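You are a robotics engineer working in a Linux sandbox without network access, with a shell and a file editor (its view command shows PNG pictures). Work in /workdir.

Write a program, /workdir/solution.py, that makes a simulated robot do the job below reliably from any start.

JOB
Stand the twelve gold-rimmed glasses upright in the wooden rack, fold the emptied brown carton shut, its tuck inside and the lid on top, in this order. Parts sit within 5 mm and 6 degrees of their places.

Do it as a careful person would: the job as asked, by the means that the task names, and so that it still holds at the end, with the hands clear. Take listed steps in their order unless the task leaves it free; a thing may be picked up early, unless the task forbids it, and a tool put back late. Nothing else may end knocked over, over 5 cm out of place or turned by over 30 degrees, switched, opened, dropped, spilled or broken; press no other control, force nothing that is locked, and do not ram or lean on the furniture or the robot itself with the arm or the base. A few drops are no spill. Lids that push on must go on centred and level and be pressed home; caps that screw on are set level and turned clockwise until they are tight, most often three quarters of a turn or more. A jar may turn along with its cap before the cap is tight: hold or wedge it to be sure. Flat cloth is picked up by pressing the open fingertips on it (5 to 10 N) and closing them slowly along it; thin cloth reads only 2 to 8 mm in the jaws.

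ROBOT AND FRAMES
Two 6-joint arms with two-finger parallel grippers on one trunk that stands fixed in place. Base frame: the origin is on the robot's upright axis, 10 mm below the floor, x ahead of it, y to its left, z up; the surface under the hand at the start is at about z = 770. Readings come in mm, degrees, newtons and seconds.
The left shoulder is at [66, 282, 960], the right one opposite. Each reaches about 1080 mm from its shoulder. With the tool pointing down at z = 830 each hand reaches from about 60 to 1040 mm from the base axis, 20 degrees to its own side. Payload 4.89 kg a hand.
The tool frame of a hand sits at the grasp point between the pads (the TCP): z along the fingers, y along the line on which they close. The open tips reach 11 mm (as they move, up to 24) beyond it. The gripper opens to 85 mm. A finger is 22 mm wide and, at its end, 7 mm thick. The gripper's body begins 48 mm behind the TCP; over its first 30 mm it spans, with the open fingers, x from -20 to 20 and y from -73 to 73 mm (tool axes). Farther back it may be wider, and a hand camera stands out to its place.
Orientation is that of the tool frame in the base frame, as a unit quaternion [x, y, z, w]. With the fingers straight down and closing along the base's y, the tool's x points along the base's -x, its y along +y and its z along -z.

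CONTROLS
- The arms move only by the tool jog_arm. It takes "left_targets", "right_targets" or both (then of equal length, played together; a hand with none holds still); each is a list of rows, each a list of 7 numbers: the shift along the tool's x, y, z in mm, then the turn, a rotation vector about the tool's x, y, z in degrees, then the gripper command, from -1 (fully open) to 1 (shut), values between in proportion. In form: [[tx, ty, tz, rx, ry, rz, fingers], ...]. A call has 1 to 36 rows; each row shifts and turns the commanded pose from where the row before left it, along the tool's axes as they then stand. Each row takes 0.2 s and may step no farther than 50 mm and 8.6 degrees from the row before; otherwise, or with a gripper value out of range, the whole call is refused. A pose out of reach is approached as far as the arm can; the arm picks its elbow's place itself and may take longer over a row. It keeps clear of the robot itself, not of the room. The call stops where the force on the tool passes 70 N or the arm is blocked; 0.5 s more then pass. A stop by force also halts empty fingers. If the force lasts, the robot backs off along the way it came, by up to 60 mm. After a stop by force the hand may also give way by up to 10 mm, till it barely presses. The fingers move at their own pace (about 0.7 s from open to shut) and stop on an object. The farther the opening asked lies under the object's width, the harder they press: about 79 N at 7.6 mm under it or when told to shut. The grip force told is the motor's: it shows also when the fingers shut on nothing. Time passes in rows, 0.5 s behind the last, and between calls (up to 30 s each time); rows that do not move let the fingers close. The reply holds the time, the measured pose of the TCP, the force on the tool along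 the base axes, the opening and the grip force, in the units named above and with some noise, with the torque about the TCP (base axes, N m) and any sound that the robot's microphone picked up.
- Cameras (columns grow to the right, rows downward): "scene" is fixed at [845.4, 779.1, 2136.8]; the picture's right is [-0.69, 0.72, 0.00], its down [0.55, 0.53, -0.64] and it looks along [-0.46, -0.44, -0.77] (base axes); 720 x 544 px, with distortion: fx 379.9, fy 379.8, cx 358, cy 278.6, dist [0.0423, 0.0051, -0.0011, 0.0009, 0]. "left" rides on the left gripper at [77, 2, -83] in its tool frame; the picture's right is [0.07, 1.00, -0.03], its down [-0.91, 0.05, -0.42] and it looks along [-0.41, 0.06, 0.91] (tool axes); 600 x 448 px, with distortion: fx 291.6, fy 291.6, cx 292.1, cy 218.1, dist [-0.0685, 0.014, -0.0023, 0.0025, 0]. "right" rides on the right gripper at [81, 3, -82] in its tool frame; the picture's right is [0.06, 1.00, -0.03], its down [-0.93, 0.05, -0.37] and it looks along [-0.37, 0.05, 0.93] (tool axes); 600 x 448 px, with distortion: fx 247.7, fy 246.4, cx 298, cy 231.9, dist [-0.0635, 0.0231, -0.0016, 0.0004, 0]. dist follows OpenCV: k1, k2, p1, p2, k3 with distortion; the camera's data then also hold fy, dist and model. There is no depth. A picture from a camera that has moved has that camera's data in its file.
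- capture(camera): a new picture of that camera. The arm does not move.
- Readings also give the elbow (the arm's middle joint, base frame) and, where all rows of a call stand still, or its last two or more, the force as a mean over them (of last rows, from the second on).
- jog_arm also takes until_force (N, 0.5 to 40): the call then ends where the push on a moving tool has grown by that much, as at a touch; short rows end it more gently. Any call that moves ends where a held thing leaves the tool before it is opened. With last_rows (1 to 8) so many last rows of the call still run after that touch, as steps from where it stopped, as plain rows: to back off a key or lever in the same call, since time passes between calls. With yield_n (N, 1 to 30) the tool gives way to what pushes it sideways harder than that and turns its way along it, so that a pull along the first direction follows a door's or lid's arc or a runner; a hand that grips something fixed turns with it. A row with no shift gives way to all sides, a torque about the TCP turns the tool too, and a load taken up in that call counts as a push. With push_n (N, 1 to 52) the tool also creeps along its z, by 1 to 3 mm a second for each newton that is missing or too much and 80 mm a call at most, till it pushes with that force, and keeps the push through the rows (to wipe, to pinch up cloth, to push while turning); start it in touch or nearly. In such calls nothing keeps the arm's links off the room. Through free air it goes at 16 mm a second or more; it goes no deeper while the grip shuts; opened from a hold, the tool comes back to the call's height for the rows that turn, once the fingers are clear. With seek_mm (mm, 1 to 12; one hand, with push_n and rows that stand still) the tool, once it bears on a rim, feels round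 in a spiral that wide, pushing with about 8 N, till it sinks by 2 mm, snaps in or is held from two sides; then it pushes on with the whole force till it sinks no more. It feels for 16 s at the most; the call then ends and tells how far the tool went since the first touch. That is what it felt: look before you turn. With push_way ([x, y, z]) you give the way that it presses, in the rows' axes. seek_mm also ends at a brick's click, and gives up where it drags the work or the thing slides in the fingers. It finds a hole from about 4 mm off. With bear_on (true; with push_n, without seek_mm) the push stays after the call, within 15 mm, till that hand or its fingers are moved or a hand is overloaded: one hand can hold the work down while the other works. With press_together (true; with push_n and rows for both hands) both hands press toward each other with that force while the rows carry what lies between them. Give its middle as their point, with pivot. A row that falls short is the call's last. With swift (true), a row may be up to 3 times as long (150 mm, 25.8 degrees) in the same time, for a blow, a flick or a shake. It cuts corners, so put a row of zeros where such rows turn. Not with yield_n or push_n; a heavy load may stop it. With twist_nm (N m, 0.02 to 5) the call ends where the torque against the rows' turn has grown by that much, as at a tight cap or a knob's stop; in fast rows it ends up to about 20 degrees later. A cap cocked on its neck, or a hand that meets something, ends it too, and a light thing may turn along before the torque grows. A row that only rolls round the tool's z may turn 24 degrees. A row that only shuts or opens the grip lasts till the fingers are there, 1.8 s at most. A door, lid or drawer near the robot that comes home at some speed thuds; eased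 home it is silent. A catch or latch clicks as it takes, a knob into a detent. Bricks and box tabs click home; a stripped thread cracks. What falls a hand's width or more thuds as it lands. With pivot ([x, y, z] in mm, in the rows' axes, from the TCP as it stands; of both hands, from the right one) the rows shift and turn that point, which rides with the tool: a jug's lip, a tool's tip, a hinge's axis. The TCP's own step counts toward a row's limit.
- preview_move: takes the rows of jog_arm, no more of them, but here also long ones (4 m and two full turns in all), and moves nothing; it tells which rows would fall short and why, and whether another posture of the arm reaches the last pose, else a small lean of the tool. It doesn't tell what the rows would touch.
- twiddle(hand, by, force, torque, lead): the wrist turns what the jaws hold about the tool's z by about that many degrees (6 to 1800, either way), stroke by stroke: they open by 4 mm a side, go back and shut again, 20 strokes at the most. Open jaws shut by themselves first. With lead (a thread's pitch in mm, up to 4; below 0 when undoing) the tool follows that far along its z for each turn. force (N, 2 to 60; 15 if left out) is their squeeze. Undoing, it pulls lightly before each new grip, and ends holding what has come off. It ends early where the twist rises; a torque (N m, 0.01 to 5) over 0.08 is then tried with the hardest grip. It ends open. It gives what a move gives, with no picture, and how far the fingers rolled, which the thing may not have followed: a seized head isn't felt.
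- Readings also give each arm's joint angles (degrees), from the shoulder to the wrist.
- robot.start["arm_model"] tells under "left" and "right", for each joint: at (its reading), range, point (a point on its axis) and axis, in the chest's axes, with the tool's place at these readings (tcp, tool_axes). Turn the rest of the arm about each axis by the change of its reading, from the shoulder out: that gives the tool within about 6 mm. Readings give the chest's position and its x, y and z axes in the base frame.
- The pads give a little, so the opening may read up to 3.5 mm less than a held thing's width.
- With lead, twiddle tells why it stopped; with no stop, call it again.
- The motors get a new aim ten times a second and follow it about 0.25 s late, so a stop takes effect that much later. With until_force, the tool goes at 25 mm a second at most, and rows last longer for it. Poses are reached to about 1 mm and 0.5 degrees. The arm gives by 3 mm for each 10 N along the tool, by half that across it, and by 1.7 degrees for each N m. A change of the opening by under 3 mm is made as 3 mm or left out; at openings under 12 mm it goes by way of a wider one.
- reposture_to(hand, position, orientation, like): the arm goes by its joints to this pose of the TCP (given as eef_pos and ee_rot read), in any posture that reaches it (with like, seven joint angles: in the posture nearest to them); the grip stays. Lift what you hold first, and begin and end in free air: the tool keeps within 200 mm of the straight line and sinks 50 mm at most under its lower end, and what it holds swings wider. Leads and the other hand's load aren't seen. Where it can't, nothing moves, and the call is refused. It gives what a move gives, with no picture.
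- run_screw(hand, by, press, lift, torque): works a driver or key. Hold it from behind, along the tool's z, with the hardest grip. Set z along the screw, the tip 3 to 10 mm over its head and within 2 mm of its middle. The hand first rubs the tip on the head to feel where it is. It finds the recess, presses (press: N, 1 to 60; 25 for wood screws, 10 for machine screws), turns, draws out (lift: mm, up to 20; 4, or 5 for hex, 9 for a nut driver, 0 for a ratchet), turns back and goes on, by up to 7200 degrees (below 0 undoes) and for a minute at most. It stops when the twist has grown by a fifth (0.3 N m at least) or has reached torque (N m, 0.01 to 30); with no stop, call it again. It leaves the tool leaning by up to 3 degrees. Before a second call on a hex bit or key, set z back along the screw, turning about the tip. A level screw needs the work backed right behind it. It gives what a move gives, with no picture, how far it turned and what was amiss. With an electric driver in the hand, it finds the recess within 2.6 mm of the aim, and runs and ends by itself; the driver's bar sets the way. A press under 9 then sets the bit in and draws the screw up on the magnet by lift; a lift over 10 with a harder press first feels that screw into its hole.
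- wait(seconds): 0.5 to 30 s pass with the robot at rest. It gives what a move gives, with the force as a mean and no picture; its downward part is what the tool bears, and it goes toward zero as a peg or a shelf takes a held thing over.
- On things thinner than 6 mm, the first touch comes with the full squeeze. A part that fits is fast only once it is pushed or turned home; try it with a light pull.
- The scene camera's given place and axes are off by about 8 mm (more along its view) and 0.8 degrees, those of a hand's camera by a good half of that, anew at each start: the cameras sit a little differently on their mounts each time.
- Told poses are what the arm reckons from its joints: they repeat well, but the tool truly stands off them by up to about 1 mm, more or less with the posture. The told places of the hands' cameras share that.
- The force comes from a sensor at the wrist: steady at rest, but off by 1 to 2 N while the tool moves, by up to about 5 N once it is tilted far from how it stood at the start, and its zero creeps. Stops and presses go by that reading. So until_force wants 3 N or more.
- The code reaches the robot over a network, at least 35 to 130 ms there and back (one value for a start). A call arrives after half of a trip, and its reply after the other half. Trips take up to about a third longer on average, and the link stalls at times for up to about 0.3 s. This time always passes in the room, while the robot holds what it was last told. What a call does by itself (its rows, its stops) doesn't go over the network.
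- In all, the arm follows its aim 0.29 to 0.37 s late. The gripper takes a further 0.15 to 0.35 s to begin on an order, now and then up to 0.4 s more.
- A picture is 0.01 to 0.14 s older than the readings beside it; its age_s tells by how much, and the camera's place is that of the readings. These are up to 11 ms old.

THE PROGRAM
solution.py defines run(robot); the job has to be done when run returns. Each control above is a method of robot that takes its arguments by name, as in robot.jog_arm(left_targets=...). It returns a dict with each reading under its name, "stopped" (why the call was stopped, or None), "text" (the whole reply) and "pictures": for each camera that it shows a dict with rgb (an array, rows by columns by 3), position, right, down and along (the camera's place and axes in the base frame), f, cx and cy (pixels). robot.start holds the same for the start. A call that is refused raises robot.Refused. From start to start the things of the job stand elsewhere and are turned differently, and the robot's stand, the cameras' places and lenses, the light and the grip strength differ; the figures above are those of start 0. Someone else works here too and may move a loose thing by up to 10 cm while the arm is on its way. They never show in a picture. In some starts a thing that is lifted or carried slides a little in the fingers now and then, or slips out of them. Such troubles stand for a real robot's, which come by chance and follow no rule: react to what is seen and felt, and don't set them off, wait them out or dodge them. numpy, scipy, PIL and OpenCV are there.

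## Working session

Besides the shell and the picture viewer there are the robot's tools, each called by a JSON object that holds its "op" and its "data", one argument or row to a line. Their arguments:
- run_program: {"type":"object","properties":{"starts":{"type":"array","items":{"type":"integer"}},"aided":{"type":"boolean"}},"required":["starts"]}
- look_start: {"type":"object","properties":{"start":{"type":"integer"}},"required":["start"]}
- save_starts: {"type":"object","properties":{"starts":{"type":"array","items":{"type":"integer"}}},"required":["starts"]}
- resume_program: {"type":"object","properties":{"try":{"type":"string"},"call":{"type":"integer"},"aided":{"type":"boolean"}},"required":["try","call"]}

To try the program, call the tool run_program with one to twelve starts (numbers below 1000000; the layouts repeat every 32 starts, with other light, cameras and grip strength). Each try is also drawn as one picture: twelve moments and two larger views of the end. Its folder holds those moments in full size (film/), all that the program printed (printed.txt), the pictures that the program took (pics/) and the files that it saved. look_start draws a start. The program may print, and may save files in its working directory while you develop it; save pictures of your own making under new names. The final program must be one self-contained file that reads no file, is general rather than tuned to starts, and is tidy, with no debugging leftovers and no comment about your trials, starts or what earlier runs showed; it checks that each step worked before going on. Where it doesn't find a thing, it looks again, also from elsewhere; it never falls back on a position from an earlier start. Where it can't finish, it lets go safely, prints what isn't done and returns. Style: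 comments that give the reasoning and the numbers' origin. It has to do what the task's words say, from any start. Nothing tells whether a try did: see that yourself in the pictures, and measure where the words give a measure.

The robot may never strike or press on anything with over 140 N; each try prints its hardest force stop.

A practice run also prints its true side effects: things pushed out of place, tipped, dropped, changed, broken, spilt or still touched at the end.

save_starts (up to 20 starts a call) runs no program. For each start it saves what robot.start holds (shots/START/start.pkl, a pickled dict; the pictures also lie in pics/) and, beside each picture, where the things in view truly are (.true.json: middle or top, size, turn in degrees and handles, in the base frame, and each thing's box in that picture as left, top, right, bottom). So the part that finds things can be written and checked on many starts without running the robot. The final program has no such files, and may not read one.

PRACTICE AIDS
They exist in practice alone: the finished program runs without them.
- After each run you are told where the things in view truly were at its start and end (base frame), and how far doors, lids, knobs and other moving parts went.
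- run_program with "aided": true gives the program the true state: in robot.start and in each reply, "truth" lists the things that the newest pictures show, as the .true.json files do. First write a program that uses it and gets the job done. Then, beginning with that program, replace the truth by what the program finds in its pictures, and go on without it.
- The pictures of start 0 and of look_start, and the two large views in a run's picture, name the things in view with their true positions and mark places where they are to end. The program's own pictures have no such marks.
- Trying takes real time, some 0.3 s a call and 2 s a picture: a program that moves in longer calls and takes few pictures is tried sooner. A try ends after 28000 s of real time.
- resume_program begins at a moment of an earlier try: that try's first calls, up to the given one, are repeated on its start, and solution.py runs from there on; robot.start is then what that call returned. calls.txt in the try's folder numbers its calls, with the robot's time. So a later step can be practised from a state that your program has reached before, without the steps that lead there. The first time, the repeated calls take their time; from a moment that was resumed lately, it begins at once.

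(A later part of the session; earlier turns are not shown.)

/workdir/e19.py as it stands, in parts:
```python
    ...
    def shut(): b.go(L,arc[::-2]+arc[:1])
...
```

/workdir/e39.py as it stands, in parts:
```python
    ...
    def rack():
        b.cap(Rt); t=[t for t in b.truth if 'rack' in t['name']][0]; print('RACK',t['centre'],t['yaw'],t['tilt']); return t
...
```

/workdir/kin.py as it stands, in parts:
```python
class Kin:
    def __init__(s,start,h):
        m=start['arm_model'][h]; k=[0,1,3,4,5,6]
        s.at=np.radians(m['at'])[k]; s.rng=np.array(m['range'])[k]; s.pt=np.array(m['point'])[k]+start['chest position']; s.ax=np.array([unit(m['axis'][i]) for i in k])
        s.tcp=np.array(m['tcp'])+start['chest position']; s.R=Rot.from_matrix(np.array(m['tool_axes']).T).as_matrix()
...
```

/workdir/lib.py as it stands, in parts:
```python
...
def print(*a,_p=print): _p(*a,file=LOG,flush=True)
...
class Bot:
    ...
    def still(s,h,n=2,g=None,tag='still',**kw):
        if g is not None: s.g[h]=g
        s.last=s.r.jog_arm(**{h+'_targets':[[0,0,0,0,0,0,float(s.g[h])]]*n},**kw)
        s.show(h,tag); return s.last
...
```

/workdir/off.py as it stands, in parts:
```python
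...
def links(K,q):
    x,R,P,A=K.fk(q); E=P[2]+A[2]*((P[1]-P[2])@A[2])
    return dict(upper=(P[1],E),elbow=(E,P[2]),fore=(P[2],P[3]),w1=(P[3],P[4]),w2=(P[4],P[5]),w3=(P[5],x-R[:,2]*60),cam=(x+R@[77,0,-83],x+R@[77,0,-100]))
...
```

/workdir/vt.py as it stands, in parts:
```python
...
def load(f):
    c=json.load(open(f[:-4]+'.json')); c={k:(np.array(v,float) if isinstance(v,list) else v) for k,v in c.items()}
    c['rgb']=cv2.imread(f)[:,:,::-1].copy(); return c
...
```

```bash
cd /workdir && cp -r src src_old && cat > src/a_head.py <<'EOF'
"""Stands twelve shot glasses from their carton in the rack, then folds the carton shut.

1. The hand cameras find rack and carton by their outlines; several views give their size, the
   table's height and how each camera sits on its mount.
2. The left hand racks the upright glasses, holding them from inside. It hands the upturned ones
   to the right hand, which turns them over.
3. Both hands fold the carton: front wall and flap with the tuck inside, then the lid on top.
4. The card has no catch and springs open when let go, so the rack is stood on the lid as a weight.

Units are mm, degrees and newtons. A thing's own axes are u (away from the robot), v (to the left)
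and w (up from what it stands on). Its measures are those at size 1, taken from camera views and by
touch; the size that is found, the same for all three kinds of things, scales them.
"""
import copy
import itertools
import re

import cv2
import numpy as np
from scipy import fft
from scipy.ndimage import gaussian_filter1d
from scipy.optimize import least_squares
from scipy.spatial.transform import Rotation

X, Y, Z = np.eye(3)
DOWN = np.diag([-1.0, 1, -1])  # Fingers down, closing along the base's y.
TABLE = 770  # As told, to within 2 cm: it only starts the search.


class Trouble(Exception):
    """A step has not worked."""


class Slipped(Trouble):
    """A hand has missed or lost what it was to hold."""


def unit(v):
    v = np.asarray(v, float)
    return v / np.linalg.norm(v, axis=-1, keepdims=True)


def apart(a, b):
    """The distance between two points, seen from above."""
    return np.hypot(a[0] - b[0], a[1] - b[1])


def at_height(point, z):
    return np.array([point[0], point[1], z])


def turn(vector):
    return Rotation.from_rotvec(vector, degrees=True).as_matrix()


def rx(angle):
    return turn(angle * X)


def ry(angle):
    return turn(angle * Y)


def rz(angle):
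    return turn(angle * Z)


def around(count):
    """Points on the level unit circle."""
    a = np.linspace(0, 2 * np.pi, count, endpoint=False)
    return np.column_stack([np.cos(a), np.sin(a), 0 * a])


def tip(gap):
    """How far the fingertips reach past the TCP: 11 mm open, 24 mm shut, on 57.5 mm links."""
    return np.sqrt(57.5**2 - (gap / 2 - 5.5) ** 2) - 33
EOF
cat > src/b_models.py <<'EOF'
# ---------------------------------------------------------------------------------- the things

SEATS = list(itertools.product(range(3), range(4)))  # Row and column of a cell or a pocket.
GLASS_HEIGHT, GLASS_RIM, GLASS_FOOT = 63.3, 45.8, 39.0  # The foot's width is taken 11 mm up.
RACK_HALF, RACK_TOP, POCKET_DEPTH = (96.6, 127.5), 18.0, 10.0
CARTON_HALF, CARTON_TOP, CELL_WIDTH = (81.5, 103.6), 65.3, 51.3
FRONT_WALL, FLAP, BACK_WALL = 66.0, 53.0, 68.0  # From crease to crease.
FLAP_TOP, LID_TOP = 69.0, 71.0  # Heights when shut.


def pocket(seat):
    """The middle of a pocket's mouth, in the rack's axes."""
    return np.array([61.8 * (seat[0] - 1), 61.8 * (seat[1] - 1.5), RACK_TOP])


def cell(seat):
    """The top of a glass in a cell, in the carton's axes; it is level with the dividers."""
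    return np.array([52.8 * (seat[0] - 1), CELL_WIDTH * (seat[1] - 1.5), CARTON_TOP])


def stroke(start, end, height):
    """Points 5 mm apart on a level line, and their normals, to the left of it."""
    a, b = np.array([*start, height], float), np.array([*end, height], float)
    points = np.linspace(a, b, int(np.linalg.norm(b - a) / 5) + 1)[1:-1]
    return points, np.tile(np.cross(Z, unit(b - a)), (len(points), 1))


class Thing:
    """Something that stands level and is known by the outline of its top."""

    def __init__(self, place, yaw, size):
        self.place, self.yaw, self.size = np.array(place, float), yaw, size

    def at(self, local):
        return self.place + self.size * np.asarray(local, float) @ rz(self.yaw).T

    def local(self, point):
        return (point - self.place) @ rz(self.yaw) / self.size

    def corners(self):
        return self.at([[i * self.half[0], j * self.half[1], 0] for i in (-1, 1) for j in (-1, 1)])

    def edges(self):
        return self.at(self.points), self.normals @ rz(self.yaw).T


def rack_outline():
    """The board's edge and the pockets' mouths; the normals point to the paler side, the board."""
    u, v = RACK_HALF
    corners = [(-u, -v), (u, -v), (u, v), (-u, v)]
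    parts = [stroke(corners[k - 1], corners[k], RACK_TOP) for k in range(4)]
    parts += [(pocket(seat) + 21.1 * around(20), around(20)) for seat in SEATS]
    return map(np.vstack, zip(*parts))


def carton_outline():
    """The pale cut edges of walls and dividers. Rows 0 and 1 have no divider between them."""
    parts = [stroke((-79, CELL_WIDTH * k), (79, CELL_WIDTH * k), CARTON_TOP) for k in range(-2, 3)]
    for u, columns in ((-79, (0, 2, 3)), (26, (0, 1, 2, 3)), (78.6, (0, 1, 3))):
        parts += [stroke((u, CELL_WIDTH * (j - 2)), (u, CELL_WIDTH * (j - 1)), CARTON_TOP) for j in columns]
    return map(np.vstack, zip(*parts))


class Rack(Thing):
    name, half, ridged = "rack", RACK_HALF, False
    points, normals = rack_outline()


class Carton(Thing):
    name, half, ridged = "carton", CARTON_HALF, True
    points, normals = carton_outline()
EOF
cat > src/c_vision.py <<'EOF'
# -------------------------------------------------------------------------------------- seeing


class View:
    """A hand camera's picture, with the pose and opening of that hand."""

    def __init__(self, picture, mount, place, tool, gap):
        self.picture, self.mount, self.place, self.tool, self.gap = picture, mount, place, tool, gap
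        rgb = picture["rgb"].astype(np.float32)
        # Differences of logarithms don't depend on the light. Board and card hold more blue than
        # the stained table; gold is green without blue.
        self.pale = np.log(rgb @ np.float32([0, 0.4, 0.6]) + 10)
        self.gold = np.log(cv2.GaussianBlur(rgb, None, 0.7) + 8) @ np.float32([-0.1, 1, -0.9])

    def frame(self):
        """The camera's place and axes, put right by the mount's shift and turn."""
        told = np.column_stack([self.picture[k] for k in ("right", "down", "along")])
        return self.picture["position"] + told @ self.mount[:3], told @ turn(self.mount[3:])

    def project(self, points):
        eye, axes = self.frame()
        lens = self.picture
        ray = (points - eye) @ axes
        x, y = np.moveaxis(np.clip(ray[..., :2] / np.maximum(ray[..., 2:], 1), -1.6, 1.6), -1, 0)
        k1, k2, p1, p2, k3 = lens["dist"]
        r = x * x + y * y
        radial = 1 + r * (k1 + r * (k2 + r * k3))
        column = lens["f"] * (x * radial + 2 * p1 * x * y + p2 * (r + 2 * x * x)) + lens["cx"]
        row = lens["fy"] * (y * radial + 2 * p2 * x * y + p1 * (r + 2 * y * y)) + lens["cy"]
        return np.stack([column, row], -1)

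    def sample(self, image, points):
        return pick(image, self.project(points).reshape(len(points), -1, 2)).reshape(points.shape[:-1])

    def sees(self, points):
        """Which points lie in the picture and not behind this hand's fingers."""
        pixels = self.project(points)
        eye, axes = self.frame()
        seen = np.all((pixels > 5) & (pixels < np.array(self.pale.shape[::-1]) - 6), -1)
        seen &= unit(points - eye) @ axes[:, 2] > 0.55
        a, b = (eye - self.place) @ self.tool, (points - self.place) @ self.tool
        for x in (-12, 0, 12):  # Three slices of the 22 mm fingers, whose links spread 35 mm back.
            t = (a[0] - x) / np.maximum(a[0] - b[..., 0], 1e-6)
            side = np.abs(a[1] + t * (b[..., 1] - a[1])) - self.gap / 2
            back = tip(self.gap) - a[2] - t * (b[..., 2] - a[2])
            spread = 0.7 * np.maximum(back - 35, 0)
            seen &= ~((t < 1) & (back > -3) & (side > -3 - spread) & (side < 17 + spread))
        return seen


def pick(image, pixels):
    return cv2.remap(image, pixels.astype(np.float32), None, cv2.INTER_LINEAR, borderMode=cv2.BORDER_REPLICATE)


def solve(residuals, guess):
    """Least squares that pay little heed to residuals well over 0.7 pixels."""
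    return guess + least_squares(lambda step: residuals(guess + step), np.zeros(len(guess)),
                                 loss="cauchy", f_scale=0.7, ftol=1e-5).x


def search(view, kind, middle, span, yaws, sizes):
    """The best fit of an outline within span of a point, by correlation on a top view."""
    pitch = 1.6  # About one pixel from 45 cm.
    count = cv2.getOptimalDFTSize(int(2 * span / pitch))
    steps = (np.arange(count) - count // 2) * pitch
    grid = middle + steps[:, None, None] * X + steps[:, None] * Y + np.mean(sizes) * kind.points[0, 2] * Z
    gx, gy = np.gradient(cv2.GaussianBlur(view.sample(view.pale, grid), None, 0.8))
    if kind.ridged:  # A ridge has no sense, so its direction is counted twice round.
        (xx, xy), (_, yy) = np.gradient(gx), np.gradient(gy)
        field = (yy - xx - 2j * xy) * (xx + yy < 0)
    else:
        field = gx + 1j * gy
    field = field * view.sees(grid) / (np.abs(field) + 0.04)  # Direction counts, strength hardly.
    soften = np.exp(-2 * (np.pi * 0.8 * np.fft.fftfreq(count)) ** 2)
    spectrum = fft.fft2(field.astype(np.complex64)) * np.outer(soften, soften).astype(np.float32)
    best, found = -np.inf, None
    for size, yaw in itertools.product(sizes, yaws):
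        i, j = np.round(size * kind.points @ rz(yaw).T[:, :2] / pitch).astype(int).T
        pattern = np.zeros((count, count), np.complex64)
        pattern[i, j] = (kind.normals @ rz(yaw).T @ [1, 1j, 0]) ** (2 if kind.ridged else 1)
        score = fft.ifft2(spectrum * fft.fft2(pattern).conj()).real
        peak = np.unravel_index(score.argmax(), score.shape)
        if score[peak] > best:
            best, found = score[peak], kind(at_height(grid[peak], middle[2]), yaw, size)
    return found


def match(view, thing, reach):
    """The outline points with an edge within reach: their numbers, its pixels and its normals."""
    points, normals = thing.edges()
    offsets = np.arange(-reach - 4, reach + 4.01, 0.25)
    strips = (points[:, None, None] + offsets[:, None, None] * normals[:, None, None]
              + np.array([-1.5, 0, 1.5])[:, None] * np.cross(Z, normals)[:, None, None])
    profile = gaussian_filter1d(view.sample(view.pale, strips).mean(2), 3, axis=1)

    def shifted(mm):
        return np.roll(profile, -int(4 * mm), 1)[:, 16:-16]

    if thing.ridged:
        strength = shifted(0) - (shifted(-2.5) + shifted(2.5)) / 2
    else:  # In logarithms a blurred step would seem to lie toward its dark side.
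        profile = np.exp(profile - profile.mean(1, keepdims=True))
        strength = shifted(1) - shifted(-1)
    peak = strength.argmax(1)
    clear = (strength.max(1) > 0.05) & (peak > 0) & (peak < strength.shape[1] - 1)
    found = np.flatnonzero(view.sees(points) & clear)
    hits = points[found] + offsets[16 + peak[found], None] * normals[found]
    pixels = view.project(hits)
    along = unit(view.project(hits + np.cross(Z, normals[found])) - pixels)
    return found, pixels, along[:, ::-1] * [1, -1]


def misfit(view, thing, matched):
    found, pixels, across = matched
    return np.sum((view.project(thing.at(thing.points[found])) - pixels) * across, 1)


def agreement(view, thing, part=True):
    """The share of the outline in view, or of a part of it, that the picture bears out."""
    seen = view.sees(thing.edges()[0]) & part
    return seen[match(view, thing, 1.5)[0]].sum() / max(seen.sum(), 10)


def refine(view, thing, free_size=False):
    """Fits a thing's place and turn to the edges near it; returns how well it then agrees."""
    for reach in (4, 2.5, 1.5):
        matched = match(view, thing, reach)
        if len(matched[0]) < 30:
            return 0.0

        def residuals(v):
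            thing.place[:2], thing.yaw = v[:2], v[2]
            if free_size:
                thing.size = v[3] / 100
            return misfit(view, thing, matched)

        residuals(solve(residuals, [*thing.place[:2], thing.yaw, 100 * thing.size][:3 + free_size]))
    return agreement(view, thing)


def adjust(sightings, rack, carton, mounts):
    """Fits both things, the table's height and the cameras' mounts to many views at once.

    Returns the median misfit in pixels. The mounts are told to about 5 mm and 0.6 degrees.
    """
    def residuals(v):
        rack.place[:2], rack.yaw, carton.place[:2], carton.yaw = v[:2], v[2], v[3:5], v[5]
        rack.place[2] = carton.place[2] = v[6]
        rack.size = carton.size = v[7] / 100
        mounts[0][:], mounts[1][:] = v[8:14], v[14:]
        return np.concatenate([misfit(*s) for s in sightings] + [v[8:] / np.tile([5, 5, 8, 0.6, 0.6, 0.6], 2)])

    v = np.r_[rack.place[:2], rack.yaw, carton.place[:2], carton.yaw, rack.place[2], 100 * rack.size,
              mounts[0], mounts[1]]
    for _ in range(3):
        v = solve(residuals, v)
        error = np.median(np.abs(residuals(v)))
        sightings = [(view, thing, match(view, thing, 2)) for view, thing, _ in sightings]
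    return error


def rim_pixels(view, centre, axis, size):
    """Where the middle of a rim's gold band shows, its normals there, and which parts are in view."""
    first = unit(np.cross(axis, [0.8, 0.36, 0.48]))  # Any direction along which no glass lies.
    circle = around(48) @ np.array([first, np.cross(axis, first), axis])
    facing = circle @ unit(view.frame()[0] - centre)  # The band shows deeper outside than inside.
    pixels = view.project(centre + size * (22.15 * circle - (1.5 + 0.4 * facing[:, None]) * axis))
    along = unit(np.roll(pixels, 1, 0) - np.roll(pixels, -1, 0))
    return pixels, along[:, ::-1] * [1, -1], view.sees(centre + 22 * size * circle)


def find_rim(view, centre, size, spread, axis=Z, held=False):
    """A gold rim within spread of a point: its middle, its axis, and how plain it is (up to 1).

    A glass that stands keeps its height and stays upright; one that is held may be off by some
    5 mm and 8 degrees every way.
    """
    eye, axes = view.frame()
    play = np.array([5, 5, 5, 8, 8, 8] if held else [50, 50, 0.1, 0.1, 0.1, 0.1])
    if view.sees(centre + 22 * size * around(48)).sum() < 12:
        return centre, axis, 0.0
    per_mm = view.picture["f"] / ((centre - eye) @ axes[:, 2])
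    gold = cv2.GaussianBlur(view.gold, None, 0.6 * per_mm)

    def contrast(pixels, across):
        a, b = (pick(gold, pixels) - pick(gold, pixels + mm * per_mm * across) for mm in (-3.5, 3.5))
        return 0.75 * np.minimum(a, b) + 0.25 * np.maximum(a, b)

    def ring(v):
        return rim_pixels(view, centre + v[:3], turn(v[3:]) @ axis, size)

    pixels, across, seen = ring(np.zeros(6))
    shifts = np.mgrid[-spread:spread + 1, -spread:spread + 1].reshape(2, -1).T
    shifts = shifts[np.linalg.norm(shifts, axis=1) <= spread] @ (axes.T if held else np.eye(3))[:2]
    moved = pixels + (view.project(centre + shifts) - view.project(centre))[:, None]
    v = np.r_[shifts[(np.clip(contrast(moved, across), -0.15, 0.15) @ seen).argmax()], 0, 0, 0]
    for reach in (3, 2):
        pixels, across, seen = ring(v)
        offsets = np.arange(-reach, reach + 0.1, 0.2) * per_mm
        strength = contrast(pixels[:, None] + offsets[:, None] * across[:, None], across[:, None])
        hits = pixels + offsets[strength.argmax(1), None] * across
        weight = seen * np.clip(strength.max(1) / 0.1, 0, 1) / per_mm * 1.5
        v = solve(lambda v: np.r_[weight * np.sum((ring(v)[0] - hits) * across, 1), 0.7 * v / play], v)
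    pixels, across, seen = ring(v)
    plain = np.clip(contrast(pixels[None], across)[0] / 0.15, -1, 1) @ seen / max(seen.sum(), 12)
    return centre + v[:3], turn(v[3:]) @ axis, plain
EOF
cat > src/d_hands.py <<'EOF'
# -------------------------------------------------------------------------------------- moving

# The corners of the shut fingertips, in the tool's axes.
FINGERTIPS = np.array([[i * x, j * y, z] for x, y, z in ((11, 6.5, 24), (7.5, 13.5, 18))
                       for i in (-1, 1) for j in (-1, 1)])


def angles(tool):
    """An orientation as its lean from straight down (about x and y) and its twist.

    Moves that are straight in these angles never wind the wrist past its half turn.
    """
    axis = np.cross(-Z, tool[:, 2])
    sine = np.linalg.norm(axis)
    lean = axis / max(sine, 1e-9) * np.degrees(np.arctan2(sine, -tool[2, 2]))
    twist = turn(-lean) @ tool @ DOWN.T
    return np.array([lean[0], lean[1], np.degrees(np.arctan2(twist[1, 0], twist[0, 0]))])


def oriented(lean_x, lean_y, twist):
    return turn([lean_x, lean_y, 0]) @ rz(twist) @ DOWN


def leaning(heading, lean):
    """Fingers that point down and toward a heading, with the camera on their upper side."""
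    return rz(heading + 180) @ ry(lean) @ DOWN


class Link:
    """The robot with its latest readings and its two hands."""

    def __init__(self, robot):
        self.robot, self.reply = robot, dict(robot.start)
        self.left = Hand(self, "left", [500, 300, TABLE + 230], DOWN)
        self.right = Hand(self, "right", [420, -320, TABLE + 230], rz(-90) @ DOWN)

    def call(self, control, **arguments):
        try:
            self.reply.update(getattr(self.robot, control)(**arguments))
        except self.robot.Refused as refusal:
            raise Trouble(f"a move was refused: {refusal}") from refusal
        return self.reply


class Hand:
    """Gathers moves to poses in the base frame as rows, and plays them in as few calls as it can."""

    def __init__(self, link, side, *rest):
        self.link, self.side, self.rest = link, side, rest
        self.rows, self.mount = [], np.zeros(6)
        self.gap = float(self.read("finger_gap"))
        self.settle()
        start = link.reply
        picture = start["pictures"][side]
        self.eye = (picture["position"] - self.place) @ self.tool
        self.lens = self.tool.T @ np.column_stack([picture[k] for k in ("right", "down", "along")])
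        self.shoulder = np.add(start["chest position"], start["arm_model"][side]["point"][0])

    def read(self, name):
        return np.array(self.link.reply[f"{self.side}_{name}"], float)

    def settle(self):
        """Plans on from the measured pose, which takes the arm's error out of short moves."""
        self.place, self.tool = self.read("eef_pos"), Rotation.from_quat(self.read("ee_rot")).as_matrix()
        return self

    def to(self, place, tool=None, gap=None, step=45, swing=8):
        """Adds a straight move, in rows of at most step mm and swing degrees."""
        self.gap = self.gap if gap is None else gap
        first, last = angles(self.tool), angles(self.tool if tool is None else tool)
        shift = place - self.place
        for count in itertools.count(max(1, int(np.ceil(np.linalg.norm(shift) / step)))):
            tools = [oriented(*a) for a in np.linspace(first, last, count + 1)]
            turns = Rotation.from_matrix([a.T @ b for a, b in zip(tools, tools[1:])]).as_rotvec(degrees=True)
            if np.linalg.norm(turns, axis=1).max() <= swing:
                break
        fingers = np.clip(1 - self.gap / 42.5, -1, 1)
        self.rows += [np.r_[shift @ a / count, b, fingers].tolist() for a, b in zip(tools, turns)]
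        self.place, self.tool = self.place + shift, tools[-1]
        return self

    def by(self, shift, **how):
        return self.to(self.place + shift, **how)

    def rise(self, height, **how):
        return self.by(max(height - self.place[2], 0) * Z, **how)

    def pause(self, rows=1):
        for _ in range(rows):
            self.to(self.place)
        return self

    def fingers(self, gap):
        return self.to(self.place, gap=gap)

    def park(self):
        return self.rise(TABLE + 170).to(*self.rest)

    def aim(self, target, distance, tool):
        """Adds a move that shows a point in the upper part of the picture, clear of the fingers."""
        return self.to(target - tool @ (self.eye + distance * self.lens @ unit([0, -0.22, 1])), tool)

    def go(self, **options):
        """Plays the gathered rows. Returns whether a touch that was asked for ended them."""
        rows, self.rows = self.rows, []
        for first in range(0, len(rows), 36):
            part = rows[first:first + 36]
            reply = self.link.call("jog_arm", **{f"{self.side}_targets": part}, **options)
            why = reply["stopped"] or ("a pose was out of reach" if "out of reach" in reply["text"] else "")
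            if why:
                row = re.search(r"row (\d+)", why)
                self.gap = 42.5 * (1 - part[min(int(row[1]), len(part)) - 1 if row else -1][6])
                self.link.left.settle()  # A stop resets what both hands were told.
                self.link.right.settle()
                if "as much as was asked" in why:
                    return True
                raise (Slipped if "left the tool" in why else Trouble)(why)
        return False

    def arrive(self):
        self.go()
        return self.settle()

    def feel(self, shift, force=4, step=3):
        """Moves slowly until something is touched; returns whether it was."""
        self.go()
        return self.by(shift, step=step).go(until_force=force)

    def grip(self, gap):
        """Drives the fingers toward an opening; returns the one at which they stop."""
        self.fingers(gap).go()
        return float(self.read("finger_gap"))

    def bear_down(self, force):
        """Presses straight down, and goes on doing so until this hand is next moved."""
        self.go()
        self.pause(6).go(push_n=force, push_way=(-Z @ self.tool).tolist(), bear_on=True)

    def lowest(self):
        """The measured height of the shut fingertips."""
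        return self.read("eef_pos")[2] + Rotation.from_quat(self.read("ee_rot")).apply(FINGERTIPS)[:, 2].min()

    def look(self):
        """Ends the gathered moves, in free air, and takes a picture once the hand is still."""
        if self.rows:
            self.pause().go()
        picture = self.link.call("capture", camera=self.side)["pictures"][self.side]
        self.settle()
        return View(picture, self.mount, self.place, self.tool, float(self.read("finger_gap")))
EOF
cat > t18.py <<'EOF'
import json,numpy as np
for f in ('a_head','b_models'): exec(open(f'/workdir/src/{f}.py').read())
np.set_printoptions(precision=0,suppress=True)
def true_things(s):
    T={}
    for c in ['scene','left','right']:
        for t in json.load(open(f'/workdir/shots/{s}/pics/000_{c}.true.json'))['things']: T[t['name']]=t
    c=T['brown carton']; r=T['wooden glass rack']; sc=r['size'][0]/255; z0=r['foot_top_z'][0]
    return Rack([*r['centre'][:2],z0],r['yaw']%180-90,sc),Carton([*c['centre'][:2],z0],c['yaw']%180-90,sc)
SL,SR=[60,420],[60,-420]
for s in range(32):
    K,C=true_things(s); u,v=rz(C.yaw).T[:2]; K0=K.place.copy(); C0=C.place.copy()
    def ok(d):
        P=sorted(SEATS,key=lambda k:apart(K.at(pocket(k))-d*u,SL))
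        return apart(K.at(pocket(P[5]))-d*u,SL)<885 and max(apart(K.at(pocket(k))-d*u,SR) for k in P[6:]+[(1,1),(1,2)])<885
    dk=next(d for d in range(0,300,10) if ok(d)); K.place-=dk*u
    dc=next(d for d in range(0,300,10) if max(apart(C.at(cell(k))-d*u,SL) for k in SEATS)<885)
    clear=-C.local(K.corners())[:,1].max()*C.size-103.6*C.size
    dv=20-clear
    def ok2(d):
        p=C0-d*u+dv*v
        return p[0]<K0[0]-40 and apart(p+31*u-42*v,SR)<850 and apart(p+190*u+74*v,SL)<850
    df=next(d for d in range(0,400,10) if ok2(d))
    print(s,C0[:2],round(C.yaw),K0[:2],round(K.yaw),'sc %.2f'%C.size,'pull rack',dk,'carton',dc,'clear %.0f'%clear,'fold',df,(C0-df*u+dv*v)[:2])
EOF
python3 t18.py
```

```text
0 [796. 162.] -3 [ 694. -105.] 16 sc 1.00 pull rack 0 carton 0 clear 16 fold 150 [646. 173.]
1 [837. 232.] -17 [757. -52.] -4 sc 1.02 pull rack 20 carton 0 clear 42 fold 270 [573. 290.]
2 [827. 174.] -11 [ 736. -100.] -11 sc 1.07 pull rack 0 carton 0 clear 40 fold 150 [676. 183.]
3 [779.  84.] -4 [ 670. -179.] -6 sc 1.08 pull rack 0 carton 0 clear 16 fold 150 [630.  98.]
4 [791. 289.] 5 [763.  11.] 4 sc 1.06 pull rack 20 carton 0 clear 28 fold 220 [573. 262.]
5 [786. 157.] 1 [ 678. -113.] 3 sc 0.98 pull rack 0 carton 0 clear 39 fold 150 [636. 135.]
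6 [771. 270.] -4 [711. -20.] 18 sc 1.07 pull rack 0 carton 0 clear 17 fold 210 [562. 287.]
7 [740. 215.] 0 [655. -73.] 2 sc 1.03 pull rack 0 carton 0 clear 47 fold 130 [610. 188.]
8 [803. 190.] 6 [747. -97.] -7 sc 0.98 pull rack 0 carton 0 clear 34 fold 130 [675. 163.]
9 [674. 155.] 1 [ 593. -119.] 1 sc 0.98 pull rack 0 carton 0 clear 46 fold 130 [544. 127.]
10 [794. 287.] 12 [742.   2.] 12 sc 1.04 pull rack 0 carton 0 clear 29 fold 210 [590. 235.]
11 [829. 145.] -23 [ 727. -133.] -23 sc 1.06 pull rack 0 carton 0 clear 51 fold 170 [660. 183.]
12 [787. 226.] 0 [707. -47.] -1 sc 1.08 pull rack 0 carton 0 clear 22 fold 160 [627. 224.]
13 [706. 235.] 18 [685. -52.] 26 sc 1.00 pull rack 0 carton 0 clear 24 fold 90 [622. 203.]
14 [831. 159.] -1 [ 736. -139.] 3 sc 1.00 pull rack 0 carton 10 clear 62 fold 150 [680. 120.]
15 [844. 133.] -18 [ 732. -131.] -14 sc 1.07 pull rack 0 carton 20 clear 30 fold 180 [670. 179.]
16 [760. 283.] 6 [705.   3.] 27 sc 1.00 pull rack 0 carton 0 clear 16 fold 190 [571. 267.]
17 [846. 144.] 9 [ 782. -139.] -6 sc 1.04 pull rack 60 carton 50 clear 7 fold 150 [696. 133.]
18 [857. 170.] -9 [ 783. -129.] 25 sc 1.01 pull rack 30 carton 20 clear 40 fold 180 [676. 178.]
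19 [850. 117.] -3 [ 770. -158.] 13 sc 0.94 pull rack 30 carton 40 clear 42 fold 180 [669. 105.]
20 [771.  73.] -14 [ 673. -185.] -22 sc 1.04 pull rack 0 carton 0 clear 20 fold 150 [625. 109.]
21 [766. 196.] 7 [706. -91.] -8 sc 1.04 pull rack 0 carton 0 clear 17 fold 110 [656. 186.]
22 [800. 167.] 3 [ 715. -100.] 18 sc 0.97 pull rack 0 carton 0 clear 18 fold 130 [670. 162.]
23 [833. 211.] -6 [766. -87.] 13 sc 1.08 pull rack 0 carton 0 clear 27 fold 200 [633. 225.]
24 [824. 223.] -4 [759. -54.] 2 sc 1.03 pull rack 0 carton 0 clear 33 fold 190 [634. 223.]
25 [797. 239.] -6 [735. -43.] 12 sc 1.05 pull rack 0 carton 0 clear 18 fold 210 [588. 263.]
26 [724. 256.] 3 [672. -36.] -7 sc 1.05 pull rack 0 carton 0 clear 30 fold 120 [605. 239.]
27 [784.  81.] -25 [ 696. -190.] 4 sc 0.98 pull rack 0 carton 0 clear 26 fold 150 [646. 139.]
28 [795. 153.] 8 [ 687. -115.] 10 sc 0.96 pull rack 0 carton 0 clear 26 fold 160 [637. 125.]
29 [828. 183.] -9 [756. -96.] -14 sc 1.07 pull rack 0 carton 0 clear 30 fold 170 [659. 200.]
30 [851. 261.] -11 [838. -19.] 15 sc 0.95 pull rack 80 carton 0 clear 30 fold 320 [535. 312.]
31 [701. 255.] -11 [679. -31.] 2 sc 1.05 pull rack 0 carton 0 clear 23 fold 120 [583. 275.]
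```

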